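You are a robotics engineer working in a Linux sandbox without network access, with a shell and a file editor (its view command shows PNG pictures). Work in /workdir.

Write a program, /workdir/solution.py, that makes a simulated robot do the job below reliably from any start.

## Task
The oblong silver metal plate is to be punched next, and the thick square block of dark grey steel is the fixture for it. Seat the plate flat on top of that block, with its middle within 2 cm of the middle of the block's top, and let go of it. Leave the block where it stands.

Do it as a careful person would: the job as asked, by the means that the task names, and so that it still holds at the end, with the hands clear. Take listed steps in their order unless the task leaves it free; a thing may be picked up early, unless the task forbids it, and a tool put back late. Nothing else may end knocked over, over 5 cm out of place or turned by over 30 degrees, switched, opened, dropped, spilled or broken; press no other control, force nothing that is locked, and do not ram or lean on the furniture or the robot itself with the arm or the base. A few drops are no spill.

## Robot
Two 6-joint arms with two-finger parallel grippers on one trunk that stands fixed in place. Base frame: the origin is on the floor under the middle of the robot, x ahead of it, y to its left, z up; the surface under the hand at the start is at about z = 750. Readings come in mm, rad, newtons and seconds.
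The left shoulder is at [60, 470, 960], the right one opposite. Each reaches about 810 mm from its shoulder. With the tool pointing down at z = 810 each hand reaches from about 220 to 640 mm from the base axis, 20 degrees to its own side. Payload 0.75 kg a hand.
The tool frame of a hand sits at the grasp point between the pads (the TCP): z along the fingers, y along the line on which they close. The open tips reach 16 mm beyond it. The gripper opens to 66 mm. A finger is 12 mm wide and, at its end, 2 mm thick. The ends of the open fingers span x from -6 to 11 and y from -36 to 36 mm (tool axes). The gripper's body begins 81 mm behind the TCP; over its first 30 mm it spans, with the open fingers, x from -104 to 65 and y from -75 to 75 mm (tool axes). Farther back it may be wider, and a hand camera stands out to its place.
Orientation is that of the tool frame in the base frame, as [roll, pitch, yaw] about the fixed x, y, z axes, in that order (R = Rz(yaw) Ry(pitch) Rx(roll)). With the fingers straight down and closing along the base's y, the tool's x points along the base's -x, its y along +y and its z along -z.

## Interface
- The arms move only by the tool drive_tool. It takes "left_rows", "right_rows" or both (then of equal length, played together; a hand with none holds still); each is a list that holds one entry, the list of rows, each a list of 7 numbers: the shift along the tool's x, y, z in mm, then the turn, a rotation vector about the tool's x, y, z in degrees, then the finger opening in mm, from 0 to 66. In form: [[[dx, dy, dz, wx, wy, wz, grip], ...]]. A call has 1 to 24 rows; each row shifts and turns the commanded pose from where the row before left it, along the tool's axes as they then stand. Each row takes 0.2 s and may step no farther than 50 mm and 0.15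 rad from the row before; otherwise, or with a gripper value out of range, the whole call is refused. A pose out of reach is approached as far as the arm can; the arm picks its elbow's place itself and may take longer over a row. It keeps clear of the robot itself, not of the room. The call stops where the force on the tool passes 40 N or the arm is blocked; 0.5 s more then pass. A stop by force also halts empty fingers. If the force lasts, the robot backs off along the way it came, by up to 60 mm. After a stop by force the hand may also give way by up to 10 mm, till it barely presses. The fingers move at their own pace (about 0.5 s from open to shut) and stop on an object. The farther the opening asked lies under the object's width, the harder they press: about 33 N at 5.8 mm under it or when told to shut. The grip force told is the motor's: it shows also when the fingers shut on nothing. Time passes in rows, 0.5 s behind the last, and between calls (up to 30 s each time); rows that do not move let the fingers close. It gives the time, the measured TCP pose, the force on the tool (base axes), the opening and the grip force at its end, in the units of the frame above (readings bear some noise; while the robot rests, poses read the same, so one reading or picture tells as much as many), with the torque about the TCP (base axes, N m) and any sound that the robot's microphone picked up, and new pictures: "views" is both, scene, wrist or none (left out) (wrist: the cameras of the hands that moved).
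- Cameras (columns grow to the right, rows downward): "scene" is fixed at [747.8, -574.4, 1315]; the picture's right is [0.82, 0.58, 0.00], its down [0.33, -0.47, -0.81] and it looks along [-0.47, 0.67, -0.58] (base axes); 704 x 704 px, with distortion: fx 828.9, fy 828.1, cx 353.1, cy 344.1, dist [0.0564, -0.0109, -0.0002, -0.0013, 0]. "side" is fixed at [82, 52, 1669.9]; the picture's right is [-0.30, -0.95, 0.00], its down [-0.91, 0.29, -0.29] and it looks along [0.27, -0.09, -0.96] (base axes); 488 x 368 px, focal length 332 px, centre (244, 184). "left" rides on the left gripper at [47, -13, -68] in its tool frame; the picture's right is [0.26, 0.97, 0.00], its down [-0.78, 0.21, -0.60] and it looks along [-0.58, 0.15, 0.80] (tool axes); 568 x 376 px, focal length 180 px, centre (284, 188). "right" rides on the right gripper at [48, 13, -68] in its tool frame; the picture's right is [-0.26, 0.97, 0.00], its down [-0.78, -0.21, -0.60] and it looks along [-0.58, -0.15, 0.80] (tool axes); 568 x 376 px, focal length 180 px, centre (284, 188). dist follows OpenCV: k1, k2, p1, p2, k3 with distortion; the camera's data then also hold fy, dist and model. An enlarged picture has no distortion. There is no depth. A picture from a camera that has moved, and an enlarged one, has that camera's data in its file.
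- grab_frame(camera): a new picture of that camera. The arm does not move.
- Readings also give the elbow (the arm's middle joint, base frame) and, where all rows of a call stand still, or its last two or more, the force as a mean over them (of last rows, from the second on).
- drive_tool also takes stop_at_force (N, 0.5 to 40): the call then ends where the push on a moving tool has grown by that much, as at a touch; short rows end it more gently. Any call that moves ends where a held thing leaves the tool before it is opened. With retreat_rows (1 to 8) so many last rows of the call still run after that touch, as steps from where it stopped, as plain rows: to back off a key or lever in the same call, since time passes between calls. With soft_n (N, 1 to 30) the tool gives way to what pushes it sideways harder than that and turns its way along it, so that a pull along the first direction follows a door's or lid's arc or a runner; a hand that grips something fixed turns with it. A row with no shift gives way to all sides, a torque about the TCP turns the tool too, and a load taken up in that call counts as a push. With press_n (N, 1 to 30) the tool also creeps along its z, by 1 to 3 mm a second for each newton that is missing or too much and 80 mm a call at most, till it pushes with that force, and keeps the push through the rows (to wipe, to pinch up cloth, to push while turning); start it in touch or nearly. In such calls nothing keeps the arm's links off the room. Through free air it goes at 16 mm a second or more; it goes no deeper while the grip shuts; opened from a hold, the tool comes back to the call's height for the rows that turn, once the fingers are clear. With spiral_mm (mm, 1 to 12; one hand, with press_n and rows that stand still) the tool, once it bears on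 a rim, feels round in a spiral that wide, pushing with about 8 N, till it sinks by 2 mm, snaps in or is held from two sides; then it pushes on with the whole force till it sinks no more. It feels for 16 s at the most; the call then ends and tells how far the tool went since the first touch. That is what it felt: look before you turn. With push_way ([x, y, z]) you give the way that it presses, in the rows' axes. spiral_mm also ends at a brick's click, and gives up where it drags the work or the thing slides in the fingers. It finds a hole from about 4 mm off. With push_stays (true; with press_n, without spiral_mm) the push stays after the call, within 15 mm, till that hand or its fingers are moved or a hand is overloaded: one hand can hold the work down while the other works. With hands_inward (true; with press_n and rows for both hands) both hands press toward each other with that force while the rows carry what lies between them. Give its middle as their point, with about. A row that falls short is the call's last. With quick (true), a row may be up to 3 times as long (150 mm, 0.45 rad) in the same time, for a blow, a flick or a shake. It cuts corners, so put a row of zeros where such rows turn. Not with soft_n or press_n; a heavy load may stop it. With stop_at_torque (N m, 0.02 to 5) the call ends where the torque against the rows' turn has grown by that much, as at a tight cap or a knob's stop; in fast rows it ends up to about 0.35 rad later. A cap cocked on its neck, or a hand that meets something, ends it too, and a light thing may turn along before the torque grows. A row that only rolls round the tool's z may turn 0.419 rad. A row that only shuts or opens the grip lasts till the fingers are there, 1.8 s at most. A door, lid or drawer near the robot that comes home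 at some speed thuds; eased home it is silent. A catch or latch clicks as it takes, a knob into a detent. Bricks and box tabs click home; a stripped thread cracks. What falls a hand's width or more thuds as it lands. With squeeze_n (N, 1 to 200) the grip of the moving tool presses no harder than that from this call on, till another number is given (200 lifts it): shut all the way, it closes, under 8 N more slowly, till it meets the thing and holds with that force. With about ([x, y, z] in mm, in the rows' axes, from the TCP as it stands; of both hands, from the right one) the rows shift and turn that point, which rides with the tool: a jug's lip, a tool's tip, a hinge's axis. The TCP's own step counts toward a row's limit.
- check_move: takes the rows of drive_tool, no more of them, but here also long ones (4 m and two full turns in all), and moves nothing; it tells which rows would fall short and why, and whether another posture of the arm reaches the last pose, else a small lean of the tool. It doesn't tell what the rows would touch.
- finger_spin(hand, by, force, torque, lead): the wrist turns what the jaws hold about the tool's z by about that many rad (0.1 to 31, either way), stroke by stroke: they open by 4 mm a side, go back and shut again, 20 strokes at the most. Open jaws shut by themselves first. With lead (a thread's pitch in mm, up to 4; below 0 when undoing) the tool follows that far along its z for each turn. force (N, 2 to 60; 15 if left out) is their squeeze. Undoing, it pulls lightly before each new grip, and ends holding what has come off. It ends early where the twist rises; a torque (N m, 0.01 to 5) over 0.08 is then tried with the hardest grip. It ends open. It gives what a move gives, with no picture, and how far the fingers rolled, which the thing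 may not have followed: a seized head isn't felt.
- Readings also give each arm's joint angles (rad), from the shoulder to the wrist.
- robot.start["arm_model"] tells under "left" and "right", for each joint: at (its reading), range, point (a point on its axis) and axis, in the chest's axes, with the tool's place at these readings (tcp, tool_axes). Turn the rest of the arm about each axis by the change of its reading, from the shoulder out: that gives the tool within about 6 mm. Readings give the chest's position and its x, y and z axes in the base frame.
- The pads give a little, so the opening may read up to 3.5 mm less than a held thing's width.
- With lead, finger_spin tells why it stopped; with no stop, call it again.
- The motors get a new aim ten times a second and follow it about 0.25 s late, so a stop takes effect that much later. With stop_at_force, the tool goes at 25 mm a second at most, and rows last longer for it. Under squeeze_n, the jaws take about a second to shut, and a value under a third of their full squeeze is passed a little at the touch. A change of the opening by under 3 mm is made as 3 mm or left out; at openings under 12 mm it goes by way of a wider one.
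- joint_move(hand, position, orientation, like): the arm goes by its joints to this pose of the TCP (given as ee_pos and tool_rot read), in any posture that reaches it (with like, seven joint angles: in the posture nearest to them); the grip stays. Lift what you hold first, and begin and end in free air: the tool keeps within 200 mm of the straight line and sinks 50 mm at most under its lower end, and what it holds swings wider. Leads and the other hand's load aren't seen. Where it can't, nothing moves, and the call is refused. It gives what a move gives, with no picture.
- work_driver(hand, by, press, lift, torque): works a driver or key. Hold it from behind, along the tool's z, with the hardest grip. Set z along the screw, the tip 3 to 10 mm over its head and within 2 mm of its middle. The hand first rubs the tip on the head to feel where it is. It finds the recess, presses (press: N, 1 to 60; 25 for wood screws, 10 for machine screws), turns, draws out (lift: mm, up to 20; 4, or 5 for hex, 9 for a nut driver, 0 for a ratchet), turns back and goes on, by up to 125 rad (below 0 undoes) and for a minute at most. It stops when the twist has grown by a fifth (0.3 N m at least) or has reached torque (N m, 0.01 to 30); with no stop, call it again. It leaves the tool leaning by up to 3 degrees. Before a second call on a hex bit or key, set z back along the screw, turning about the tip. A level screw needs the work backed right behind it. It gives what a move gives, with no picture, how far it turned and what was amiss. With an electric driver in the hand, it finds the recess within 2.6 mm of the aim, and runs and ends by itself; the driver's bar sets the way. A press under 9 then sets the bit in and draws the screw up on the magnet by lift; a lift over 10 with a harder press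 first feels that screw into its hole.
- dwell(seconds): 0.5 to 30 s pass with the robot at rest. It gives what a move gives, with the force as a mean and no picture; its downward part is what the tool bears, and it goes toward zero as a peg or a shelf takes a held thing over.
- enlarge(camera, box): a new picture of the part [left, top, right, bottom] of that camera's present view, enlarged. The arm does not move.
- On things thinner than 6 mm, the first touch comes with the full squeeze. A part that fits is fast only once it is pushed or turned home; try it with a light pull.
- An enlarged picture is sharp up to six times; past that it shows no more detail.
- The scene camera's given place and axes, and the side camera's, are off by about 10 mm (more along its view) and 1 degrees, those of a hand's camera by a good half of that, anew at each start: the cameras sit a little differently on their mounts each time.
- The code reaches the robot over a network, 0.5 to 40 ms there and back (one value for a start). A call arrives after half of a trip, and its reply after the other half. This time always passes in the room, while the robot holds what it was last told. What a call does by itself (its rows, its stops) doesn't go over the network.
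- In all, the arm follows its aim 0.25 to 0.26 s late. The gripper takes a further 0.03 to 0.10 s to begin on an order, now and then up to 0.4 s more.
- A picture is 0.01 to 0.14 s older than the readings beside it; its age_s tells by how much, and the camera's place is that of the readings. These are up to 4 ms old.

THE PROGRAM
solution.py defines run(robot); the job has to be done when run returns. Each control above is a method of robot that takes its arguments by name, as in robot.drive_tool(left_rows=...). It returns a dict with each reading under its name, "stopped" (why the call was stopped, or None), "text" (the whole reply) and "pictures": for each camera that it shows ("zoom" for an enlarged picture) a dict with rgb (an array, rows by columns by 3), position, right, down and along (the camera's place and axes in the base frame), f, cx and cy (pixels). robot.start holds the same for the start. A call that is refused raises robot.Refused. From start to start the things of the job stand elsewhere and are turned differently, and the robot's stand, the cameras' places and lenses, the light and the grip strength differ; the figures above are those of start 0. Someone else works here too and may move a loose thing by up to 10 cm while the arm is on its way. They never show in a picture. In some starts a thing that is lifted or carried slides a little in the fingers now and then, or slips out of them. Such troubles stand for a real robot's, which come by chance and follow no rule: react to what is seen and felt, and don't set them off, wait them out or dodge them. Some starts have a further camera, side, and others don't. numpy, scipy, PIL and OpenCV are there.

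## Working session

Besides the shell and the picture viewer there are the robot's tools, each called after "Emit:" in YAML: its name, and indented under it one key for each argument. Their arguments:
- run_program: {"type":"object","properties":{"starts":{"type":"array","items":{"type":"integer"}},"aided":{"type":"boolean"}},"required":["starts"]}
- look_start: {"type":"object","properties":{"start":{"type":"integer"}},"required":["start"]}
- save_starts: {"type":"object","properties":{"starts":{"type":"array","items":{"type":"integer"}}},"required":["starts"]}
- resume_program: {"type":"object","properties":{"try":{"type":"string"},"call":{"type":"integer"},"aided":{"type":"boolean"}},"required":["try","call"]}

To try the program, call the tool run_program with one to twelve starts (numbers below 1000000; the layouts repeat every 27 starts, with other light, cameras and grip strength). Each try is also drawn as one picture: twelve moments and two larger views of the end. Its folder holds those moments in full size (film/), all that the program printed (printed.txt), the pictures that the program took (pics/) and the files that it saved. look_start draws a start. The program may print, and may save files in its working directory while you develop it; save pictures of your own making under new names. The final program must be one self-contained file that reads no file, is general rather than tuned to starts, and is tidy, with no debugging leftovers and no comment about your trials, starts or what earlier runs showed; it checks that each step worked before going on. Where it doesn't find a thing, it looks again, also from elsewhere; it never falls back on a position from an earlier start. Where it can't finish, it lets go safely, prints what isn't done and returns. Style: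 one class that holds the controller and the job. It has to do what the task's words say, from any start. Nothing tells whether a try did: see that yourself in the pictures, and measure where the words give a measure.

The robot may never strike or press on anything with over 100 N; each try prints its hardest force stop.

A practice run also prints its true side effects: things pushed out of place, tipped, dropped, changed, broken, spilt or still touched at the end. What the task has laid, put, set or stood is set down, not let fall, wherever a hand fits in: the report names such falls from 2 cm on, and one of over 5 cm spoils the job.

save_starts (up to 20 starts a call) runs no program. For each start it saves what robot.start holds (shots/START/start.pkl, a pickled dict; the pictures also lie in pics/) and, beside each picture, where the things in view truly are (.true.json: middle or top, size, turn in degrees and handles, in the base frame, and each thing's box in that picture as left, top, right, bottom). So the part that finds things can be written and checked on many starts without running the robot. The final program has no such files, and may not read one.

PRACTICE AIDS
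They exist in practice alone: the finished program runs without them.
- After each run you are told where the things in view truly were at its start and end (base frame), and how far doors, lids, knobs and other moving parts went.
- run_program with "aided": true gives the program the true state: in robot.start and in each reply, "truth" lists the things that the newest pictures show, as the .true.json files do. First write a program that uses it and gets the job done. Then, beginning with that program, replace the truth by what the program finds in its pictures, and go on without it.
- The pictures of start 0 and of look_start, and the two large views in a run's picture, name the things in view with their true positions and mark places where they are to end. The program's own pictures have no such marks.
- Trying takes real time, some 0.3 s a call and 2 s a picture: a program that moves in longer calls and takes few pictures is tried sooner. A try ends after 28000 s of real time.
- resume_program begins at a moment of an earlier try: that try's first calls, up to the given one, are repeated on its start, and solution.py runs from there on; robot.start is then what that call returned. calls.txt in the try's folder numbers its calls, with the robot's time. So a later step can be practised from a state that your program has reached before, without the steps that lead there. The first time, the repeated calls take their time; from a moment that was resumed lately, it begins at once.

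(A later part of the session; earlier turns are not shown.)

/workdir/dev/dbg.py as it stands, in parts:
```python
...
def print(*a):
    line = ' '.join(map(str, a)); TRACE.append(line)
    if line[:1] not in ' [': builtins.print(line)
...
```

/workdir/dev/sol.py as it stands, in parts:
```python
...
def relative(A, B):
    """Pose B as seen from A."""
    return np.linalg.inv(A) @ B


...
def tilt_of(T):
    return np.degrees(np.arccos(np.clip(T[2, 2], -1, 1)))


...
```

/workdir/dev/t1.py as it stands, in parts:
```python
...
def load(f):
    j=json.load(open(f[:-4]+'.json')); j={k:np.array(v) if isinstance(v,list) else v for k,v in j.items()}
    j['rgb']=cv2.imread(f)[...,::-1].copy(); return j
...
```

Emit:
run_program:
  starts: [72,73,74,75,76,77,78,79,80,81,54,83]
  aided: true

```text
start 72: the program ran to its end; ended at 18 s after 35 calls; force stops 0; side effects: none; picture: runs/039_start72/film.png
truly, at the start (base frame, mm): oblong blank backup plate middle [583.0, -98.0, 753.0], turned 143.0 degrees; punching block seat top [351.0, 120.0, 767.0], turned -97.0 degrees; steel punching block middle [351.0, 120.0, 760.0], turned 173.0 degrees; laminated guide board middle [507.0, 280.0, 752.0], turned 180.0 degrees; touchscreen wallet side button middle [481.0, -157.0, 757.0], slid to -0.0 (shut 0.0, open 0.0); black touchscreen wallet middle [516.0, -187.0, 756.0], turned -169.0 degrees; orange opening pick middle [527.0, -154.0, 751.0], turned 176.0 degrees; red display wedge middle [444.0, -35.0, 759.0], turned 180.0 degrees; round power plug middle [509.0, -285.0, 755.0], turned 90.0 degrees; clear usb dongle middle [558.0, -127.0, 755.0], turned 68.0 degrees; handwritten note card middle [595.0, -179.0, 751.0], turned -176.0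 degrees; grey node computer middle [637.0, 292.0, 772.0], turned 178.0 degrees; cased miner middle [640.0, 38.0, 772.0], turned -165.0 degrees; cased miner fan middle [661.0, 44.0, 784.0], turned to 0.0 degrees (shut 0.0, open 360.0); wallet on key middle [669.0, -179.0, 766.0], slid to -0.0 (shut 0.0, open 1.0); wallet ok key middle [670.0, -189.0, 766.0], slid to -0.0 (shut 0.0, open 1.0)
truly, at the end (base frame, mm): oblong blank backup plate middle [583.0, -98.0, 753.0], turned 143.0 degrees; punching block seat top [351.0, 120.0, 767.0], turned -97.0 degrees; round power plug middle [509.0, -285.0, 755.0], turned 90.0 degrees; black touchscreen wallet middle [516.0, -187.0, 756.0], turned -169.0 degrees; touchscreen wallet side button middle [481.0, -157.0, 757.0], slid to -0.0 (shut 0.0, open 0.0); round power lead middle [622.0, -331.0, 753.0]; orange opening pick middle [527.0, -154.0, 751.0], turned 176.0 degrees; white charging plug middle [511.0, -485.0, 754.0], turned 90.0 degrees; handwritten note card middle [595.0, -179.0, 751.0], turned -176.0 degrees; clear usb dongle middle [558.0, -127.0, 755.0], turned 68.0 degrees; white charging lead middle [622.0, -440.0, 753.0]; wallet down key middle [670.0, -200.0, 766.0], slid to -0.0 (shut 0.0, open 1.0); wallet ok key middle [670.0, -189.0, 766.0], slid to -0.0 (shut 0.0, open 1.0); wallet up key middle [681.0, -199.0, 766.0], slid to -0.0 (shut 0.0, open 1.0); wallet on key middle [669.0, -179.0, 766.0], slid to -0.0 (shut 0.0, open 1.0); clear keypad wallet middle [684.0, -208.0, 759.0], turned -178.0 degrees
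truly, parts that move: touchscreen wallet side button slides from 0 (shut) to 0 (open) mm: -0 at the start, -0 to -0 on the way, -0 at the end; cased miner fan turns from 0 (shut) to 360 (open) degrees: 0 at the start, 0 to 0 on the way, 0 at the end; wallet on key slides from 0 (shut) to 1 (open) mm: -0 at the start, -0 to -0 on the way, -0 at the end; wallet ok key slides from 0 (shut) to 1 (open) mm: -0 at the start, -0 to -0 on the way, -0 at the end; wallet down key slides from 0 (shut) to 1 (open) mm: -0 at the start, -0 to -0 on the way, -0 at the end; wallet f key slides from 0 (shut) to 1 (open) mm: -0 at the start, -0 to -0 on the way, -0 at the end; wallet up key slides from 0 (shut) to 1 (open) mm: -0 at the start, -0 to -0 on the way, -0 at the end
calls 35 time 17.7

start 73: the program ran to its end; ended at 18 s after 35 calls; force stops 0; side effects: none; picture: runs/039_start73/film.png
truly, at the start (base frame, mm): oblong blank backup plate middle [583.0, -98.0, 753.0], turned 143.0 degrees; punching block seat top [305.0, 111.0, 767.0], turned -28.0 degrees; laminated guide board middle [507.0, 280.0, 752.0], turned 180.0 degrees; steel punching block middle [305.0, 111.0, 760.0], turned -118.0 degrees; red display wedge middle [444.0, -35.0, 759.0], turned -180.0 degrees; grey node computer middle [637.0, 293.0, 772.0], turned 178.0 degrees; black touchscreen wallet middle [516.0, -187.0, 756.0], turned -169.0 degrees; orange opening pick middle [527.0, -154.0, 751.0], turned 176.0 degrees; cased miner fan middle [661.0, 45.0, 784.0], turned to 0.0 degrees (shut 0.0, open 360.0); round power plug middle [510.0, -285.0, 755.0], turned 90.0 degrees; cased miner middle [640.0, 38.0, 772.0], turned -165.0 degrees; clear usb dongle middle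 [558.0, -127.0, 755.0], turned 69.0 degrees; black computer lid middle [717.0, 181.0, 774.0], turned -180.0 degrees; black mini computer middle [717.0, 181.0, 762.0], turned -180.0 degrees; handwritten note card middle [595.0, -179.0, 751.0], turned -176.0 degrees; black server memory card middle [760.0, 181.0, 755.0], turned 90.0 degrees
truly, at the end (base frame, mm): oblong blank backup plate middle [583.0, -98.0, 753.0], turned 143.0 degrees; punching block seat top [305.0, 111.0, 767.0], turned -28.0 degrees; round power plug middle [510.0, -285.0, 755.0], turned 90.0 degrees; black touchscreen wallet middle [516.0, -187.0, 756.0], turned -169.0 degrees; orange opening pick middle [527.0, -154.0, 751.0], turned 176.0 degrees; round power lead middle [622.0, -331.0, 753.0]; handwritten note card middle [595.0, -179.0, 751.0], turned -176.0 degrees; clear usb dongle middle [558.0, -127.0, 755.0], turned 69.0 degrees; white charging plug middle [511.0, -485.0, 754.0], turned 90.0 degrees; wallet down key middle [670.0, -199.0, 766.0], slid to -0.0 (shut 0.0, open 1.0); white charging lead middle [622.0, -439.0, 753.0]; wallet ok key middle [670.0, -189.0, 766.0], slid to -0.0 (shut 0.0, open 1.0); wallet on key middle [669.0, -178.0, 766.0], slid to -0.0 (shut 0.0, open 1.0); wallet up key middle [681.0, -199.0, 766.0], slid to -0.0 (shut 0.0, open 1.0); clear keypad wallet middle [684.0, -208.0, 759.0], turned -178.0 degrees; wallet delete key middle [680.0, -189.0, 766.0], slid to -0.0 (shut 0.0, open 1.0)
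truly, parts that move: cased miner fan turns from 0 (shut) to 360 (open) degrees: 0 at the start, 0 to 0 on the way, 0 at the end; touchscreen wallet side button slides from 0 (shut) to 0 (open) mm: -0 at the start, -0 to -0 on the way, -0 at the end; cased miner reset button slides from 0 (shut) to 1 (open) mm: -0 at the start, -0 to -0 on the way, -0 at the end; cased miner page button slides from 0 (shut) to 1 (open) mm: -0 at the start, -0 to -0 on the way, -0 at the end; wallet on key slides from 0 (shut) to 1 (open) mm: -0 at the start, -0 to -0 on the way, -0 at the end; wallet ok key slides from 0 (shut) to 1 (open) mm: -0 at the start, -0 to -0 on the way, -0 at the end; wallet f key slides from 0 (shut) to 1 (open) mm: -0 at the start, -0 to -0 on the way, -0 at the end; signer select button slides from 0 (shut) to 0 (open) mm: -0 at the start, -0 to -0 on the way, -0 at the end
calls 35 time 17.4

start 74: the program ran to its end; ended at 22 s after 36 calls; force stops 0; side effects: none; picture: runs/039_start74/film.png
truly, at the start (base frame, mm): oblong blank backup plate middle [583.0, -98.0, 753.0], turned 143.0 degrees; punching block seat top [367.0, 87.0, 767.0], turned 127.0 degrees; spray bottle trigger middle [210.0, -788.0, 975.0], turned to -0.0 degrees (shut 0.0, open 20.0); steel punching block middle [367.0, 87.0, 760.0], turned 37.0 degrees; spray bottle middle [210.0, -825.0, 885.0], turned -90.0 degrees; sponge middle [340.0, -825.0, 766.0]; rubber stamp middle [460.0, -680.0, 790.0], turned -90.0 degrees; laminated guide board middle [507.0, 280.0, 752.0], turned 180.0 degrees; red display wedge middle [444.0, -35.0, 759.0], turned -180.0 degrees; ink pad middle [463.0, -815.0, 759.0], turned -90.0 degrees; chip card reader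 middle [500.0, -566.0, 771.0], turned -180.0 degrees; ink pad lid middle [537.0, -815.0, 753.0], turned to 180.0 degrees (shut 0.0, open 180.0); cased miner middle [640.0, 38.0, 772.0], turned -165.0 degrees; cased miner fan middle [661.0, 45.0, 784.0], turned to 0.0 degrees (shut 0.0, open 360.0); grey node computer middle [637.0, 293.0, 772.0], turned 178.0 degrees; voucher card middle [615.0, -710.0, 751.0], turned -180.0 degrees
truly, at the end (base frame, mm): oblong blank backup plate middle [583.0, -98.0, 753.0], turned 143.0 degrees; punching block seat top [367.0, 87.0, 767.0], turned 127.0 degrees; round power plug middle [510.0, -285.0, 755.0], turned 90.0 degrees; black touchscreen wallet middle [516.0, -187.0, 756.0], turned -169.0 degrees; touchscreen wallet side button middle [481.0, -157.0, 757.0], slid to -0.0 (shut 0.0, open 0.0); round power lead middle [622.0, -331.0, 753.0]; orange opening pick middle [527.0, -154.0, 751.0], turned 176.0 degrees; handwritten note card middle [595.0, -179.0, 751.0], turned -176.0 degrees; white charging plug middle [511.0, -485.0, 754.0], turned 90.0 degrees; clear usb dongle middle [558.0, -127.0, 755.0], turned 69.0 degrees; white charging lead middle [622.0, -439.0, 753.0]; wallet down key middle [670.0, -199.0, 766.0], slid to -0.0 (shut 0.0, open 1.0); wallet ok key middle [670.0, -189.0, 766.0], slid to -0.0 (shut 0.0, open 1.0); centre punch tip middle [473.0, 545.0, 758.0], slid to -0.0 (shut 0.0, open 12.0); wallet up key middle [681.0, -199.0, 766.0], slid to -0.0 (shut 0.0, open 1.0); wallet on key middle [669.0, -178.0, 766.0], slid to -0.0 (shut 0.0, open 1.0)
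truly, parts that move: spray bottle trigger turns from 0 (shut) to 20 (open) degrees: -0 at the start, -0 to -0 on the way, -0 at the end; ink pad lid turns from 0 (shut) to 180 (open) degrees: 180 at the start, 180 to 180 on the way, 180 at the end; cased miner fan turns from 0 (shut) to 360 (open) degrees: 0 at the start, 0 to 0 on the way, 0 at the end; centre punch tip slides from 0 (shut) to 12 (open) mm: -0 at the start, -0 to -0 on the way, -0 at the end; touchscreen wallet side button slides from 0 (shut) to 0 (open) mm: -0 at the start, -0 to -0 on the way, -0 at the end; wallet on key slides from 0 (shut) to 1 (open) mm: -0 at the start, -0 to -0 on the way, -0 at the end; wallet ok key slides from 0 (shut) to 1 (open) mm: -0 at the start, -0 to -0 on the way, -0 at the end; signer select button slides from 0 (shut) to 0 (open) mm: -0 at the start, -0 to -0 on the way, -0 at the end
calls 36 time 21.6

start 75: the program ran to its end; ended at 19 s after 35 calls; force stops 0; side effects: none; picture: runs/039_start75/film.png
truly, at the start (base frame, mm): oblong blank backup plate middle [633.0, -148.0, 753.0], turned 143.0 degrees; punching block seat top [384.0, 79.0, 767.0], turned -66.0 degrees; steel punching block middle [384.0, 79.0, 760.0], turned -156.0 degrees; red display wedge middle [494.0, -85.0, 759.0], turned -180.0 degrees; touchscreen wallet side button middle [531.0, -207.0, 757.0], slid to -0.0 (shut 0.0, open 0.0); black touchscreen wallet middle [566.0, -237.0, 756.0], turned -169.0 degrees; orange opening pick middle [577.0, -204.0, 751.0], turned 176.0 degrees; laminated guide board middle [557.0, 230.0, 752.0], turned 180.0 degrees; clear usb dongle middle [608.0, -177.0, 755.0], turned 69.0 degrees; round power plug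 middle [560.0, -335.0, 755.0], turned 90.0 degrees; handwritten note card middle [645.0, -229.0, 751.0], turned -176.0 degrees; grey node computer middle [687.0, 243.0, 772.0], turned 178.0 degrees; wallet on key middle [719.0, -228.0, 766.0], slid to -0.0 (shut 0.0, open 1.0); wallet ok key middle [720.0, -239.0, 766.0], slid to -0.0 (shut 0.0, open 1.0); wallet down key middle [720.0, -249.0, 766.0], slid to -0.0 (shut 0.0, open 1.0); wallet f key middle [730.0, -228.0, 766.0], slid to -0.0 (shut 0.0, open 1.0)
truly, at the end (base frame, mm): oblong blank backup plate middle [633.0, -148.0, 753.0], turned 143.0 degrees; punching block seat top [384.0, 79.0, 767.0], turned -66.0 degrees; round power plug middle [560.0, -335.0, 755.0], turned 90.0 degrees; touchscreen wallet side button middle [531.0, -207.0, 757.0], slid to -0.0 (shut 0.0, open 0.0); black touchscreen wallet middle [566.0, -237.0, 756.0], turned -169.0 degrees; orange opening pick middle [577.0, -204.0, 751.0], turned 176.0 degrees; clear usb dongle middle [608.0, -177.0, 755.0], turned 69.0 degrees; handwritten note card middle [645.0, -229.0, 751.0], turned -176.0 degrees; red display wedge middle [494.0, -85.0, 759.0], turned -180.0 degrees; round power lead middle [672.0, -381.0, 753.0]; wallet down key middle [720.0, -249.0, 766.0], slid to -0.0 (shut 0.0, open 1.0); white charging plug middle [561.0, -535.0, 754.0], turned 90.0 degrees; wallet ok key middle [720.0, -239.0, 766.0], slid to -0.0 (shut 0.0, open 1.0); wallet on key middle [719.0, -228.0, 766.0], slid to -0.0 (shut 0.0, open 1.0); wallet up key middle [731.0, -249.0, 766.0], slid to -0.0 (shut 0.0, open 1.0); wallet delete key middle [730.0, -239.0, 766.0], slid to -0.0 (shut 0.0, open 1.0)
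truly, parts that move: touchscreen wallet side button slides from 0 (shut) to 0 (open) mm: -0 at the start, -0 to -0 on the way, -0 at the end; wallet on key slides from 0 (shut) to 1 (open) mm: -0 at the start, -0 to -0 on the way, -0 at the end; wallet ok key slides from 0 (shut) to 1 (open) mm: -0 at the start, -0 to -0 on the way, -0 at the end; wallet down key slides from 0 (shut) to 1 (open) mm: -0 at the start, -0 to -0 on the way, -0 at the end; wallet f key slides from 0 (shut) to 1 (open) mm: -0 at the start, -0 to -0 on the way, -0 at the end; cased miner reset button slides from 0 (shut) to 1 (open) mm: -0 at the start, -0 to -0 on the way, -0 at the end; signer select button slides from 0 (shut) to 0 (open) mm: -0 at the start, -0 to -0 on the way, -0 at the end; cased miner fan turns from 0 (shut) to 360 (open) degrees: 0 at the start, 0 to 0 on the way, 0 at the end
calls 35 time 18.4

start 76: the program ran to its end; ended at 20 s after 35 calls; force stops 0; side effects: none; picture: runs/039_start76/film.png
truly, at the start (base frame, mm): oblong blank backup plate middle [633.0, -148.0, 753.0], turned 143.0 degrees; punching block seat top [359.0, -27.0, 767.0], turned -4.0 degrees; steel punching block middle [359.0, -27.0, 760.0], turned -94.0 degrees; round power plug middle [560.0, -335.0, 755.0], turned 90.0 degrees; black touchscreen wallet middle [566.0, -237.0, 756.0], turned -169.0 degrees; red display wedge middle [494.0, -85.0, 759.0], turned -180.0 degrees; orange opening pick middle [577.0, -204.0, 751.0], turned 176.0 degrees; clear usb dongle middle [608.0, -177.0, 755.0], turned 69.0 degrees; handwritten note card middle [645.0, -229.0, 751.0], turned -176.0 degrees; laminated guide board middle [557.0, 230.0, 752.0], turned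 180.0 degrees; round power lead middle [672.0, -381.0, 753.0]; white charging plug middle [561.0, -535.0, 754.0], turned 90.0 degrees; cased miner reset button middle [656.0, -50.0, 778.0], slid to -0.0 (shut 0.0, open 1.0); wallet down key middle [720.0, -249.0, 766.0], slid to -0.0 (shut 0.0, open 1.0); wallet ok key middle [720.0, -239.0, 766.0], slid to -0.0 (shut 0.0, open 1.0); wallet on key middle [719.0, -228.0, 766.0], slid to -0.0 (shut 0.0, open 1.0)
truly, at the end (base frame, mm): oblong blank backup plate middle [633.0, -148.0, 753.0], turned 143.0 degrees; punching block seat top [359.0, -27.0, 767.0], turned -4.0 degrees; round power plug middle [560.0, -335.0, 755.0], turned 90.0 degrees; touchscreen wallet side button middle [531.0, -207.0, 757.0], slid to -0.0 (shut 0.0, open 0.0); black touchscreen wallet middle [566.0, -237.0, 756.0], turned -169.0 degrees; orange opening pick middle [577.0, -204.0, 751.0], turned 176.0 degrees; clear usb dongle middle [608.0, -177.0, 755.0], turned 69.0 degrees; handwritten note card middle [645.0, -229.0, 751.0], turned -176.0 degrees; red display wedge middle [494.0, -85.0, 759.0], turned -180.0 degrees; round power lead middle [672.0, -381.0, 753.0]; white charging plug middle [561.0, -535.0, 754.0], turned 90.0 degrees; wallet down key middle [720.0, -249.0, 766.0], slid to -0.0 (shut 0.0, open 1.0); wallet ok key middle [720.0, -239.0, 766.0], slid to -0.0 (shut 0.0, open 1.0); wallet on key middle [719.0, -228.0, 766.0], slid to -0.0 (shut 0.0, open 1.0); wallet up key middle [731.0, -249.0, 766.0], slid to -0.0 (shut 0.0, open 1.0); wallet delete key middle [730.0, -239.0, 766.0], slid to -0.0 (shut 0.0, open 1.0)
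truly, parts that move: cased miner reset button slides from 0 (shut) to 1 (open) mm: -0 at the start, -0 to -0 on the way, -0 at the end; wallet down key slides from 0 (shut) to 1 (open) mm: -0 at the start, -0 to -0 on the way, -0 at the end; wallet ok key slides from 0 (shut) to 1 (open) mm: -0 at the start, -0 to -0 on the way, -0 at the end; wallet on key slides from 0 (shut) to 1 (open) mm: -0 at the start, -0 to -0 on the way, -0 at the end; touchscreen wallet side button slides from 0 (shut) to 0 (open) mm: -0 at the start, -0 to -0 on the way, -0 at the end; cased miner page button slides from 0 (shut) to 1 (open) mm: -0 at the start, -0 to -0 on the way, -0 at the end; signer select button slides from 0 (shut) to 0 (open) mm: -0 at the start, -0 to -0 on the way, -0 at the end; cased miner fan turns from 0 (shut) to 360 (open) degrees: 0 at the start, 0 to 0 on the way, 0 at the end
calls 35 time 19.8

start 77: the program ran to its end; ended at 20 s after 35 calls; force stops 0; side effects: none; picture: runs/039_start77/film.png
truly, at the start (base frame, mm): oblong blank backup plate middle [633.0, -148.0, 753.0], turned 143.0 degrees; punching block seat top [316.0, -6.0, 767.0], turned 84.0 degrees; steel punching block middle [316.0, -6.0, 760.0], turned -6.0 degrees; round power plug middle [560.0, -335.0, 755.0], turned 90.0 degrees; black touchscreen wallet middle [566.0, -237.0, 756.0], turned -169.0 degrees; orange opening pick middle [577.0, -204.0, 751.0], turned 176.0 degrees; clear usb dongle middle [608.0, -177.0, 755.0], turned 69.0 degrees; handwritten note card middle [645.0, -229.0, 751.0], turned -176.0 degrees; red display wedge middle [494.0, -85.0, 759.0], turned -180.0 degrees; round power lead middle [672.0, -381.0, 753.0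]; white charging plug middle [561.0, -535.0, 754.0], turned 90.0 degrees; laminated guide board middle [557.0, 230.0, 752.0], turned 180.0 degrees; wallet on key middle [719.0, -228.0, 766.0], slid to -0.0 (shut 0.0, open 1.0); clear keypad wallet middle [734.0, -258.0, 759.0], turned -178.0 degrees; white charging lead middle [672.0, -489.0, 753.0]; signer select button middle [709.0, -138.0, 769.0], slid to -0.0 (shut 0.0, open 0.0)
truly, at the end (base frame, mm): oblong blank backup plate middle [633.0, -148.0, 753.0], turned 143.0 degrees; punching block seat top [316.0, -6.0, 767.0], turned 84.0 degrees; round power plug middle [560.0, -335.0, 755.0], turned 90.0 degrees; black touchscreen wallet middle [566.0, -237.0, 756.0], turned -169.0 degrees; orange opening pick middle [577.0, -204.0, 751.0], turned 176.0 degrees; clear usb dongle middle [608.0, -177.0, 755.0], turned 69.0 degrees; handwritten note card middle [645.0, -229.0, 751.0], turned -176.0 degrees; red display wedge middle [494.0, -85.0, 759.0], turned -180.0 degrees; round power lead middle [672.0, -381.0, 753.0]; centre punch tip middle [523.0, 495.0, 758.0], slid to -0.0 (shut 0.0, open 12.0); wallet on key middle [719.0, -228.0, 766.0], slid to -0.0 (shut 0.0, open 1.0); white charging plug middle [561.0, -535.0, 754.0], turned 90.0 degrees; clear keypad wallet middle [734.0, -258.0, 759.0], turned -178.0 degrees; automatic centre punch middle [583.0, 495.0, 758.0], turned 180.0 degrees; signer select button middle [709.0, -138.0, 769.0], slid to -0.0 (shut 0.0, open 0.0); plain washer middle [728.0, -187.0, 752.0], turned 180.0 degrees
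truly, parts that move: wallet on key slides from 0 (shut) to 1 (open) mm: -0 at the start, -0 to -0 on the way, -0 at the end; signer select button slides from 0 (shut) to 0 (open) mm: -0 at the start, -0 to -0 on the way, -0 at the end; wallet ok key slides from 0 (shut) to 1 (open) mm: -0 at the start, -0 to -0 on the way, -0 at the end; wallet f key slides from 0 (shut) to 1 (open) mm: -0 at the start, -0 to -0 on the way, -0 at the end; centre punch tip slides from 0 (shut) to 12 (open) mm: -0 at the start, -0 to -0 on the way, -0 at the end; cased miner reset button slides from 0 (shut) to 1 (open) mm: -0 at the start, -0 to -0 on the way, -0 at the end; cased miner page button slides from 0 (shut) to 1 (open) mm: -0 at the start, -0 to -0 on the way, -0 at the end; cased miner fan turns from 0 (shut) to 360 (open) degrees: 0 at the start, 0 to 0 on the way, 0 at the end
calls 35 time 19.4

start 78: the program ran to its end; ended at 21 s after 35 calls; force stops 0; side effects: none; picture: runs/039_start78/film.png
truly, at the start (base frame, mm): oblong blank backup plate middle [583.0, -148.0, 753.0], turned 143.0 degrees; punching block seat top [356.0, -33.0, 767.0], turned 41.0 degrees; round power plug middle [509.0, -335.0, 755.0], turned 90.0 degrees; steel punching block middle [356.0, -33.0, 760.0], turned -49.0 degrees; black touchscreen wallet middle [516.0, -237.0, 756.0], turned -169.0 degrees; orange opening pick middle [527.0, -204.0, 751.0], turned 176.0 degrees; red display wedge middle [444.0, -85.0, 759.0], turned 180.0 degrees; clear usb dongle middle [558.0, -177.0, 755.0], turned 68.0 degrees; handwritten note card middle [595.0, -229.0, 751.0], turned -176.0 degrees; round power lead middle [622.0, -381.0, 753.0]; laminated guide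 board middle [507.0, 230.0, 752.0], turned 180.0 degrees; white charging plug middle [511.0, -535.0, 754.0], turned 90.0 degrees; clear keypad wallet middle [684.0, -258.0, 759.0], turned -178.0 degrees; signer select button middle [659.0, -139.0, 769.0], slid to -0.0 (shut 0.0, open 0.0); white charging lead middle [622.0, -490.0, 753.0]; plain washer middle [678.0, -188.0, 752.0], turned 180.0 degrees
truly, at the end (base frame, mm): oblong blank backup plate middle [583.0, -148.0, 753.0], turned 143.0 degrees; punching block seat top [356.0, -33.0, 767.0], turned 41.0 degrees; round power plug middle [509.0, -335.0, 755.0], turned 90.0 degrees; black touchscreen wallet middle [516.0, -237.0, 756.0], turned -169.0 degrees; orange opening pick middle [527.0, -204.0, 751.0], turned 176.0 degrees; handwritten note card middle [595.0, -229.0, 751.0], turned -176.0 degrees; clear usb dongle middle [558.0, -177.0, 755.0], turned 68.0 degrees; round power lead middle [622.0, -381.0, 753.0]; centre punch tip middle [473.0, 495.0, 758.0], slid to -0.0 (shut 0.0, open 12.0); red display wedge middle [444.0, -85.0, 759.0], turned 180.0 degrees; clear keypad wallet middle [684.0, -258.0, 759.0], turned -178.0 degrees; white charging plug middle [511.0, -535.0, 754.0], turned 90.0 degrees; plain washer middle [678.0, -188.0, 752.0], turned 180.0 degrees; signer select button middle [659.0, -139.0, 769.0], slid to -0.0 (shut 0.0, open 0.0); automatic centre punch middle [533.0, 495.0, 758.0], turned 180.0 degrees; white charging lead middle [622.0, -490.0, 753.0]
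truly, parts that move: signer select button slides from 0 (shut) to 0 (open) mm: -0 at the start, -0 to -0 on the way, -0 at the end; touchscreen wallet side button slides from 0 (shut) to 0 (open) mm: -0 at the start, -0 to -0 on the way, -0 at the end; wallet down key slides from 0 (shut) to 1 (open) mm: -0 at the start, -0 to -0 on the way, -0 at the end; wallet ok key slides from 0 (shut) to 1 (open) mm: -0 at the start, -0 to -0 on the way, -0 at the end; wallet on key slides from 0 (shut) to 1 (open) mm: -0 at the start, -0 to -0 on the way, -0 at the end; wallet up key slides from 0 (shut) to 1 (open) mm: -0 at the start, -0 to -0 on the way, -0 at the end; wallet delete key slides from 0 (shut) to 1 (open) mm: -0 at the start, -0 to -0 on the way, -0 at the end; wallet f key slides from 0 (shut) to 1 (open) mm: -0 at the start, -0 to -0 on the way, -0 at the end
calls 35 time 20.7

start 79: the program ran to its end; ended at 18 s after 35 calls; force stops 0; side effects: none; picture: runs/039_start79/film.png
truly, at the start (base frame, mm): oblong blank backup plate middle [583.0, -148.0, 753.0], turned 143.0 degrees; punching block seat top [399.0, 68.0, 767.0], turned -93.0 degrees; steel punching block middle [399.0, 68.0, 760.0], turned 177.0 degrees; laminated guide board middle [507.0, 230.0, 752.0], turned 180.0 degrees; touchscreen wallet side button middle [481.0, -207.0, 757.0], slid to -0.0 (shut 0.0, open 0.0); red display wedge middle [444.0, -85.0, 759.0], turned 180.0 degrees; black touchscreen wallet middle [516.0, -237.0, 756.0], turned -169.0 degrees; orange opening pick middle [527.0, -204.0, 751.0], turned 176.0 degrees; cased miner reset button middle [606.0, -50.0, 778.0], slid to -0.0 (shut 0.0, open 1.0); clear usb dongle middle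 [558.0, -177.0, 755.0], turned 68.0 degrees; round power plug middle [509.0, -335.0, 755.0], turned 90.0 degrees; grey node computer middle [637.0, 242.0, 772.0], turned 178.0 degrees; cased miner page button middle [623.0, -45.0, 778.0], slid to -0.0 (shut 0.0, open 1.0); cased miner middle [640.0, -12.0, 772.0], turned -165.0 degrees; cased miner fan middle [661.0, -6.0, 784.0], turned to 0.0 degrees (shut 0.0, open 360.0); handwritten note card middle [595.0, -229.0, 751.0], turned -176.0 degrees
truly, at the end (base frame, mm): oblong blank backup plate middle [583.0, -148.0, 753.0], turned 143.0 degrees; punching block seat top [399.0, 68.0, 767.0], turned -93.0 degrees; round power plug middle [509.0, -335.0, 755.0], turned 90.0 degrees; black touchscreen wallet middle [516.0, -237.0, 756.0], turned -169.0 degrees; touchscreen wallet side button middle [481.0, -207.0, 757.0], slid to -0.0 (shut 0.0, open 0.0); orange opening pick middle [527.0, -204.0, 751.0], turned 176.0 degrees; handwritten note card middle [595.0, -229.0, 751.0], turned -176.0 degrees; clear usb dongle middle [558.0, -177.0, 755.0], turned 68.0 degrees; round power lead middle [622.0, -381.0, 753.0]; clear keypad wallet middle [684.0, -258.0, 759.0], turned -178.0 degrees; centre punch tip middle [473.0, 495.0, 758.0], slid to -0.0 (shut 0.0, open 12.0); red display wedge middle [444.0, -85.0, 759.0], turned 180.0 degrees; white charging plug middle [511.0, -535.0, 754.0], turned 90.0 degrees; plain washer middle [678.0, -188.0, 752.0], turned 180.0 degrees; white charging lead middle [622.0, -490.0, 753.0]; signer select button middle [659.0, -139.0, 769.0], slid to -0.0 (shut 0.0, open 0.0)
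truly, parts that move: touchscreen wallet side button slides from 0 (shut) to 0 (open) mm: -0 at the start, -0 to -0 on the way, -0 at the end; cased miner reset button slides from 0 (shut) to 1 (open) mm: -0 at the start, -0 to -0 on the way, -0 at the end; cased miner page button slides from 0 (shut) to 1 (open) mm: -0 at the start, -0 to -0 on the way, -0 at the end; cased miner fan turns from 0 (shut) to 360 (open) degrees: 0 at the start, 0 to 0 on the way, 0 at the end; centre punch tip slides from 0 (shut) to 12 (open) mm: -0 at the start, -0 to -0 on the way, -0 at the end; signer select button slides from 0 (shut) to 0 (open) mm: -0 at the start, -0 to -0 on the way, -0 at the end
calls 35 time 18.1

start 80: the program ran to its end; ended at 23 s after 36 calls; force stops 0; side effects: none; picture: runs/039_start80/film.png
truly, at the start (base frame, mm): oblong blank backup plate middle [633.0, -148.0, 753.0], turned 143.0 degrees; punching block seat top [309.0, 119.0, 767.0], turned 70.0 degrees; spray bottle trigger middle [260.0, -838.0, 975.0], turned to -0.0 degrees (shut 0.0, open 20.0); spray bottle middle [260.0, -875.0, 885.0], turned -90.0 degrees; steel punching block middle [309.0, 119.0, 760.0], turned -20.0 degrees; sponge middle [390.0, -875.0, 766.0]; rubber stamp middle [510.0, -730.0, 790.0], turned -90.0 degrees; chip card reader middle [550.0, -616.0, 771.0], turned 180.0 degrees; ink pad middle [513.0, -865.0, 759.0], turned -90.0 degrees; laminated guide board middle [557.0, 230.0, 752.0], turned 180.0 degrees; red display wedge middle [494.0, -85.0, 759.0], turned 180.0 degrees; white charging plug middle [561.0, -535.0, 754.0], turned 90.0 degrees; ink pad lid middle [587.0, -865.0, 753.0], turned to 180.0 degrees (shut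 0.0, open 180.0); voucher card middle [665.0, -760.0, 751.0], turned 180.0 degrees; teal chip card middle [670.0, -630.0, 753.0], turned 180.0 degrees; blue card tray middle [670.0, -630.0, 756.0], turned 180.0 degrees
truly, at the end (base frame, mm): oblong blank backup plate middle [633.0, -148.0, 753.0], turned 143.0 degrees; punching block seat top [309.0, 119.0, 767.0], turned 70.0 degrees; round power plug middle [559.0, -335.0, 755.0], turned 90.0 degrees; black touchscreen wallet middle [566.0, -237.0, 756.0], turned -169.0 degrees; orange opening pick middle [577.0, -204.0, 751.0], turned 176.0 degrees; clear usb dongle middle [608.0, -177.0, 755.0], turned 68.0 degrees; handwritten note card middle [645.0, -229.0, 751.0], turned -176.0 degrees; round power lead middle [672.0, -381.0, 753.0]; red display wedge middle [494.0, -85.0, 759.0], turned 180.0 degrees; white charging plug middle [561.0, -535.0, 754.0], turned 90.0 degrees; wallet down key middle [720.0, -250.0, 766.0], slid to -0.0 (shut 0.0, open 1.0); wallet ok key middle [720.0, -239.0, 766.0], slid to -0.0 (shut 0.0, open 1.0); wallet on key middle [719.0, -229.0, 766.0], slid to -0.0 (shut 0.0, open 1.0); wallet up key middle [731.0, -249.0, 766.0], slid to -0.0 (shut 0.0, open 1.0); wallet delete key middle [730.0, -239.0, 766.0], slid to -0.0 (shut 0.0, open 1.0); clear keypad wallet middle [734.0, -258.0, 759.0], turned -178.0 degrees
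truly, parts that move: spray bottle trigger turns from 0 (shut) to 20 (open) degrees: -0 at the start, -0 to -0 on the way, -0 at the end; ink pad lid turns from 0 (shut) to 180 (open) degrees: 180 at the start, 180 to 180 on the way, 180 at the end; touchscreen wallet side button slides from 0 (shut) to 0 (open) mm: -0 at the start, -0 to -0 on the way, -0 at the end; cased miner fan turns from 0 (shut) to 360 (open) degrees: 0 at the start, 0 to 0 on the way, 0 at the end; wallet on key slides from 0 (shut) to 1 (open) mm: -0 at the start, -0 to -0 on the way, -0 at the end; wallet ok key slides from 0 (shut) to 1 (open) mm: -0 at the start, -0 to -0 on the way, -0 at the end; signer select button slides from 0 (shut) to 0 (open) mm: -0 at the start, -0 to -0 on the way, -0 at the end; wallet down key slides from 0 (shut) to 1 (open) mm: -0 at the start, -0 to -0 on the way, -0 at the end
calls 36 time 22.4

start 81: the program ran to its end; ended at 19 s after 35 calls; force stops 0; side effects: none; picture: runs/039_start81/film.png
truly, at the start (base frame, mm): oblong blank backup plate middle [583.0, -148.0, 753.0], turned 143.0 degrees; punching block seat top [259.0, 98.0, 767.0], turned -58.0 degrees; steel punching block middle [259.0, 98.0, 760.0], turned -148.0 degrees; red display wedge middle [444.0, -85.0, 759.0], turned 180.0 degrees; black touchscreen wallet middle [516.0, -237.0, 756.0], turned -169.0 degrees; orange opening pick middle [527.0, -204.0, 751.0], turned 176.0 degrees; laminated guide board middle [507.0, 230.0, 752.0], turned 180.0 degrees; clear usb dongle middle [558.0, -177.0, 755.0], turned 68.0 degrees; round power plug middle [509.0, -335.0, 755.0], turned 90.0 degrees; handwritten note card middle [595.0, -229.0, 751.0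], turned -176.0 degrees; cased miner reset button middle [606.0, -50.0, 778.0], slid to -0.0 (shut 0.0, open 1.0); cased miner page button middle [623.0, -45.0, 778.0], slid to -0.0 (shut 0.0, open 1.0); signer select button middle [659.0, -139.0, 769.0], slid to -0.0 (shut 0.0, open 0.0); wallet on key middle [669.0, -229.0, 766.0], slid to -0.0 (shut 0.0, open 1.0); wallet ok key middle [670.0, -239.0, 766.0], slid to -0.0 (shut 0.0, open 1.0); cased miner middle [640.0, -12.0, 772.0], turned -165.0 degrees
truly, at the end (base frame, mm): oblong blank backup plate middle [583.0, -148.0, 753.0], turned 143.0 degrees; punching block seat top [259.0, 98.0, 767.0], turned -58.0 degrees; round power plug middle [509.0, -335.0, 755.0], turned 90.0 degrees; black touchscreen wallet middle [516.0, -237.0, 756.0], turned -169.0 degrees; touchscreen wallet side button middle [481.0, -207.0, 757.0], slid to -0.0 (shut 0.0, open 0.0); orange opening pick middle [527.0, -204.0, 751.0], turned 176.0 degrees; handwritten note card middle [595.0, -229.0, 751.0], turned -176.0 degrees; clear usb dongle middle [558.0, -177.0, 755.0], turned 68.0 degrees; round power lead middle [622.0, -381.0, 753.0]; wallet down key middle [670.0, -250.0, 766.0], slid to -0.0 (shut 0.0, open 1.0); wallet ok key middle [670.0, -239.0, 766.0], slid to -0.0 (shut 0.0, open 1.0); wallet on key middle [669.0, -229.0, 766.0], slid to -0.0 (shut 0.0, open 1.0); clear keypad wallet middle [684.0, -258.0, 759.0], turned -178.0 degrees; red display wedge middle [444.0, -85.0, 759.0], turned 180.0 degrees; white charging plug middle [511.0, -535.0, 754.0], turned 90.0 degrees; plain washer middle [678.0, -188.0, 752.0], turned 180.0 degrees
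truly, parts that move: cased miner reset button slides from 0 (shut) to 1 (open) mm: -0 at the start, -0 to -0 on the way, -0 at the end; cased miner page button slides from 0 (shut) to 1 (open) mm: -0 at the start, -0 to -0 on the way, -0 at the end; signer select button slides from 0 (shut) to 0 (open) mm: -0 at the start, -0 to -0 on the way, -0 at the end; wallet on key slides from 0 (shut) to 1 (open) mm: -0 at the start, -0 to -0 on the way, -0 at the end; wallet ok key slides from 0 (shut) to 1 (open) mm: -0 at the start, -0 to -0 on the way, -0 at the end; wallet down key slides from 0 (shut) to 1 (open) mm: -0 at the start, -0 to -0 on the way, -0 at the end; touchscreen wallet side button slides from 0 (shut) to 0 (open) mm: -0 at the start, -0 to -0 on the way, -0 at the end; cased miner fan turns from 0 (shut) to 360 (open) degrees: 0 at the start, 0 to 0 on the way, 0 at the end
calls 35 time 18.6

start 54: the program ran to its end; ended at 23 s after 36 calls; force stops 0; side effects: none; picture: runs/039_start54/film.png
truly, at the start (base frame, mm): oblong blank backup plate middle [583.0, -148.0, 753.0], turned 143.0 degrees; punching block seat top [259.0, 98.0, 767.0], turned -58.0 degrees; spray bottle trigger middle [210.0, -838.0, 975.0], turned to -0.0 degrees (shut 0.0, open 20.0); spray bottle middle [210.0, -875.0, 885.0], turned -90.0 degrees; rubber stamp middle [460.0, -730.0, 790.0], turned -90.0 degrees; sponge middle [340.0, -875.0, 766.0]; ink pad middle [463.0, -865.0, 759.0], turned -90.0 degrees; chip card reader middle [500.0, -616.0, 771.0], turned 180.0 degrees; steel punching block middle [259.0, 98.0, 760.0], turned -148.0 degrees; ink pad lid middle [537.0, -865.0, 753.0], turned to 180.0 degrees (shut 0.0, open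 180.0); white charging plug middle [511.0, -535.0, 754.0], turned 90.0 degrees; laminated guide board middle [507.0, 230.0, 752.0], turned 180.0 degrees; voucher card middle [615.0, -760.0, 751.0], turned 180.0 degrees; red display wedge middle [444.0, -85.0, 759.0], turned 180.0 degrees; teal chip card middle [620.0, -630.0, 753.0], turned 180.0 degrees; blue card tray middle [620.0, -630.0, 756.0], turned 180.0 degrees
truly, at the end (base frame, mm): oblong blank backup plate middle [583.0, -148.0, 753.0], turned 143.0 degrees; punching block seat top [259.0, 98.0, 767.0], turned -58.0 degrees; round power plug middle [509.0, -335.0, 755.0], turned 90.0 degrees; black touchscreen wallet middle [516.0, -237.0, 756.0], turned -169.0 degrees; orange opening pick middle [527.0, -204.0, 751.0], turned 176.0 degrees; handwritten note card middle [595.0, -229.0, 751.0], turned -176.0 degrees; clear usb dongle middle [558.0, -177.0, 755.0], turned 68.0 degrees; round power lead middle [622.0, -381.0, 753.0]; wallet down key middle [670.0, -250.0, 766.0], slid to -0.0 (shut 0.0, open 1.0); wallet ok key middle [670.0, -239.0, 766.0], slid to -0.0 (shut 0.0, open 1.0); wallet on key middle [669.0, -229.0, 766.0], slid to -0.0 (shut 0.0, open 1.0); wallet up key middle [681.0, -249.0, 766.0], slid to -0.0 (shut 0.0, open 1.0); red display wedge middle [444.0, -85.0, 759.0], turned 180.0 degrees; wallet delete key middle [680.0, -239.0, 766.0], slid to -0.0 (shut 0.0, open 1.0); wallet f key middle [680.0, -228.0, 766.0], slid to -0.0 (shut 0.0, open 1.0); clear keypad wallet middle [684.0, -258.0, 759.0], turned -178.0 degrees
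truly, parts that move: spray bottle trigger turns from 0 (shut) to 20 (open) degrees: -0 at the start, -0 to -0 on the way, -0 at the end; ink pad lid turns from 0 (shut) to 180 (open) degrees: 180 at the start, 180 to 180 on the way, 180 at the end; touchscreen wallet side button slides from 0 (shut) to 0 (open) mm: -0 at the start, -0 to -0 on the way, -0 at the end; cased miner fan turns from 0 (shut) to 360 (open) degrees: 0 at the start, 0 to 0 on the way, 0 at the end; wallet on key slides from 0 (shut) to 1 (open) mm: -0 at the start, -0 to -0 on the way, -0 at the end; wallet ok key slides from 0 (shut) to 1 (open) mm: -0 at the start, -0 to -0 on the way, -0 at the end; wallet f key slides from 0 (shut) to 1 (open) mm: -0 at the start, -0 to -0 on the way, -0 at the end; signer select button slides from 0 (shut) to 0 (open) mm: -0 at the start, -0 to -0 on the way, -0 at the end
calls 36 time 22.3

start 83: the program ran to its end; ended at 18 s after 35 calls; force stops 0; side effects: none; picture: runs/039_start83/film.png
truly, at the start (base frame, mm): oblong blank backup plate middle [583.0, -48.0, 753.0], turned 143.0 degrees; punching block seat top [321.0, 43.0, 767.0], turned -33.0 degrees; steel punching block middle [321.0, 43.0, 760.0], turned -123.0 degrees; red display wedge middle [444.0, 15.0, 759.0], turned 180.0 degrees; touchscreen wallet side button middle [481.0, -107.0, 757.0], slid to -0.0 (shut 0.0, open 0.0); laminated guide board middle [507.0, 330.0, 752.0], turned 180.0 degrees; black touchscreen wallet middle [516.0, -137.0, 756.0], turned -169.0 degrees; orange opening pick middle [527.0, -104.0, 751.0], turned 176.0 degrees; round power plug middle [509.0, -235.0, 755.0], turned 90.0 degrees; cased miner reset button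 middle [606.0, 50.0, 778.0], slid to -0.0 (shut 0.0, open 1.0); cased miner page button middle [623.0, 55.0, 778.0], slid to -0.0 (shut 0.0, open 1.0); clear usb dongle middle [558.0, -77.0, 755.0], turned 68.0 degrees; cased miner middle [640.0, 88.0, 772.0], turned -165.0 degrees; cased miner fan middle [661.0, 94.0, 784.0], turned to 0.0 degrees (shut 0.0, open 360.0); grey node computer middle [637.0, 342.0, 772.0], turned 178.0 degrees; handwritten note card middle [595.0, -129.0, 751.0], turned -176.0 degrees
truly, at the end (base frame, mm): oblong blank backup plate middle [583.0, -48.0, 753.0], turned 143.0 degrees; punching block seat top [321.0, 43.0, 767.0], turned -33.0 degrees; round power plug middle [509.0, -235.0, 755.0], turned 90.0 degrees; white charging plug middle [511.0, -435.0, 754.0], turned 90.0 degrees; round power lead middle [622.0, -281.0, 753.0]; black touchscreen wallet middle [516.0, -137.0, 756.0], turned -169.0 degrees; white charging lead middle [622.0, -390.0, 753.0]; touchscreen wallet side button middle [481.0, -107.0, 757.0], slid to -0.0 (shut 0.0, open 0.0); orange opening pick middle [527.0, -104.0, 751.0], turned 176.0 degrees; chip card reader middle [500.0, -516.0, 771.0], turned 180.0 degrees; handwritten note card middle [595.0, -129.0, 751.0], turned -176.0 degrees; clear usb dongle middle [558.0, -77.0, 755.0], turned 68.0 degrees; clear keypad wallet middle [684.0, -158.0, 759.0], turned -178.0 degrees; wallet on key middle [669.0, -129.0, 766.0], slid to -0.0 (shut 0.0, open 1.0); teal chip card middle [620.0, -530.0, 753.0], turned 180.0 degrees; blue card tray middle [620.0, -530.0, 756.0], turned 180.0 degrees
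truly, parts that move: touchscreen wallet side button slides from 0 (shut) to 0 (open) mm: -0 at the start, -0 to -0 on the way, -0 at the end; cased miner reset button slides from 0 (shut) to 1 (open) mm: -0 at the start, -0 to -0 on the way, -0 at the end; cased miner page button slides from 0 (shut) to 1 (open) mm: -0 at the start, -0 to -0 on the way, -0 at the end; cased miner fan turns from 0 (shut) to 360 (open) degrees: 0 at the start, 0 to 0 on the way, 0 at the end; signer select button slides from 0 (shut) to 0 (open) mm: -0 at the start, -0 to -0 on the way, -0 at the end; wallet on key slides from 0 (shut) to 1 (open) mm: -0 at the start, -0 to -0 on the way, -0 at the end; wallet ok key slides from 0 (shut) to 1 (open) mm: -0 at the start, -0 to -0 on the way, -0 at the end
calls 35 time 17.7
```

```bash
cd /workdir; cat > dev/t40.py <<'EOF'
import pickle,sys
exec(open('dev/sol.py').read())
np.set_printoptions(precision=5, suppress=True, linewidth=200)
for run in ('038_start61','038_start43'):
  for l in pickle.load(open(f'runs/{run}/log.pkl','rb')):
    k=l['known']
    if k['plate'] is not None and k['block'] is not None and int(l['tag'])>100:
        T=relative(k['block'],k['plate']); print(run,l['tag'],np.linalg.svd(k['plate'][:3,:3])[1],round(tilt_of(T),2), np.degrees(np.hypot(*T[:2,2])).round(2))
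print(l['pic']['right'],l['pic']['along'])
EOF
python3 dev/t40.py; grep -v '^    free\|^  move\|^  creep' runs/038_start43/trace.txt | cut -c1-200 | grep -v 'see#.* plate P'
```

```text
038_start61 101 [1.00012 0.99987 0.99974] 6.09 6.06
038_start61 103 [1.00018 0.99977 0.9996 ] 6.23 6.15
038_start61 114 [1.00026 0.99966 0.9995 ] 6.12 5.98
038_start61 117 [1.00026 0.99958 0.99939] 6.36 6.18
038_start61 124 [1.00029 0.99948 0.99926] 6.2 5.94
038_start61 129 [1.00029 0.99948 0.99926] 4.58 4.23
038_start61 151 [1.00029 0.99948 0.99926] 3.82 3.41
038_start61 176 [1.00029 0.99948 0.99926] 1.71 0.43
038_start61 196 [1.00029 0.99948 0.99926] 1.7 0.38
038_start61 215 [1.00029 0.99948 0.99926] 1.7 0.38
038_start61 237 [1.00029 0.99948 0.99926] 1.71 0.41
038_start61 258 [1.00029 0.99948 0.99926] 1.7 0.4
038_start61 281 [1.00029 0.99948 0.99926] 1.72 0.43
038_start61 289 [1. 1. 1.] 0.31 0.31
038_start43 113 [1.00047 0.99996 0.99978] 5.28 5.55
038_start43 156 [1.00047 0.99996 0.99978] 5.13 5.41
038_start43 186 [1.00047 0.99996 0.99978] 4.95 5.24
038_start43 228 [1.00047 0.99996 0.99978] 5.06 5.34
038_start43 265 [1.00047 0.99996 0.99978] 3.6 4.01
[-0.9476  0.2966  0.119 ] [ 0.1552  0.7526 -0.6399]
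[0 0s] == locate plate right
[2 0s] == locate block right
  see#4 scene block B [311.2  16.1 774.5] [ 1.2  0.4 -1. ] TRUE [583.0, -148.0, 753.0] 143.0 0 B [312.0, 35.0] 91.0
[5 10s] == inspect block right
  see#9 right block B [307.8  31.7 756.8] [87.6  0.4  3. ] TRUE [583.0, -148.0, 753.0] 143.0 0 B [312.0, 35.0] 91.0
[9 16s] == inspect plate right
  fingers [0.  1.4 9.8] 0.54 singles [17.4 -4.8 -0.2] 0.43 [0.4 1.6 8.6] 0.73 [ 0.   1.4 10. ] 0.50
[12 20s] == pick right
  grip 56.0 56.2 0.0
  grip 0 39.2 32.6
[33 38s] == carry right
  see#35 right block B [311.3  32.4 757.8] [87.4  0.5  3. ] rel [-17.1   4.7  17.1] [ 0.8  9.6 -0.9] tip [-5.6 -0.1 -1.1] TRUE [308.0, 18.0, 784.0] -178.0 9 B [312.0, 35.0] 91.0
[35 42s] == lower right
  see#37 right block B [310.3  33.1 759.6] [88.   0.3  4.1] rel [-3.5  0.4 21. ] [-0.5  5.2 -1.3] tip [-5.6 -0.1 -1.1] TRUE [312.0, 31.0, 789.0] -179.0 4 B [312.0, 35.0] 91.0
  see#51 right block B [310.7  33.3 759.5] [87.3  0.7  2.4] rel [-3.7  1.5  8.9] [0.9 5.6 1.5] tip [-5.6 -0.1 -1.1] TRUE [310.0, 31.0, 777.0] -178.0 5 B [312.0, 35.0] 91.0
  see#55 right block B [310.9  33.  759.5] [87.4  0.8  2.7] rel [-1.8  1.7 10. ] [0.2 6.  0.4] tip [-5.6 -0.1 -1.1] TRUE [310.0, 33.0, 778.0] -179.0 6 B [312.0, 35.0] 91.0
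  see#65 right block B [311.5  32.8 759. ] [87.4  0.8  2.8] rel [-0.9  3.   4.6] [ 0.   0.5 -0. ] tip [-5.6 -0.1 -1. ] TRUE [309.0, 34.0, 772.0] -179.0 1 B [312.0, 35.0] 91.0
  grip 47.0 47.5 0.8
[67 65s] == work_home right
  see#70 right block B [309.6  32.3 758.6] [87.8  0.7  3.4] rel [-0.6  3.   4.6] [-0.2  4.   3.8] TRUE [309.0, 34.0, 772.0] -179.0 5 B [312.0, 35.0] 91.0
  grip 0 0.0 24.1
  see#113 right block B [309.7  32.6 758.9] [87.8  0.6  3.4] rel [-0.8  1.4  4.5] [1.4 4.  3.6] TRUE [311.0, 34.0, 772.0] -177.0 5 B [312.0, 35.0] 91.0
  grip 0 0.0 23.7
  see#156 right block B [310.1  32.5 758.7] [87.7  0.7  3.4] rel [-0.7  1.4  4.4] [1.3 3.9 3.5] TRUE [311.0, 34.0, 772.0] -178.0 5 B [312.0, 35.0] 91.0
  grip 0 0.0 25.4
  see#186 right block B [310.1  32.7 758.6] [87.5  0.7  3.4] rel [-0.7  1.2  4.5] [1.4 4.  3.6] TRUE [312.0, 34.0, 772.0] -178.0 5 B [313.0, 35.0] 91.0
  grip 0 0.0 26.1
  see#228 right block B [310.5  32.5 758.8] [87.5  0.7  3.4] rel [-0.6 -0.6  3.4] [-0.4  4.  -0.1] TRUE [314.0, 34.0, 771.0] -179.0 3 B [313.0, 35.0] 91.0
  grip 0 0.0 26.3
  see#265 right block B [311.   36.9 758.8] [87.4  0.7  3.4] rel [ 0.1 -0.5  2.1] [-0.1  0.6 -0.1] TRUE [314.0, 39.0, 770.0] -179.0 0 B [314.0, 39.0] 91.0
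[265 224s] == withdraw right
The plate is seated in the block.
calls 268 time 231.7
```

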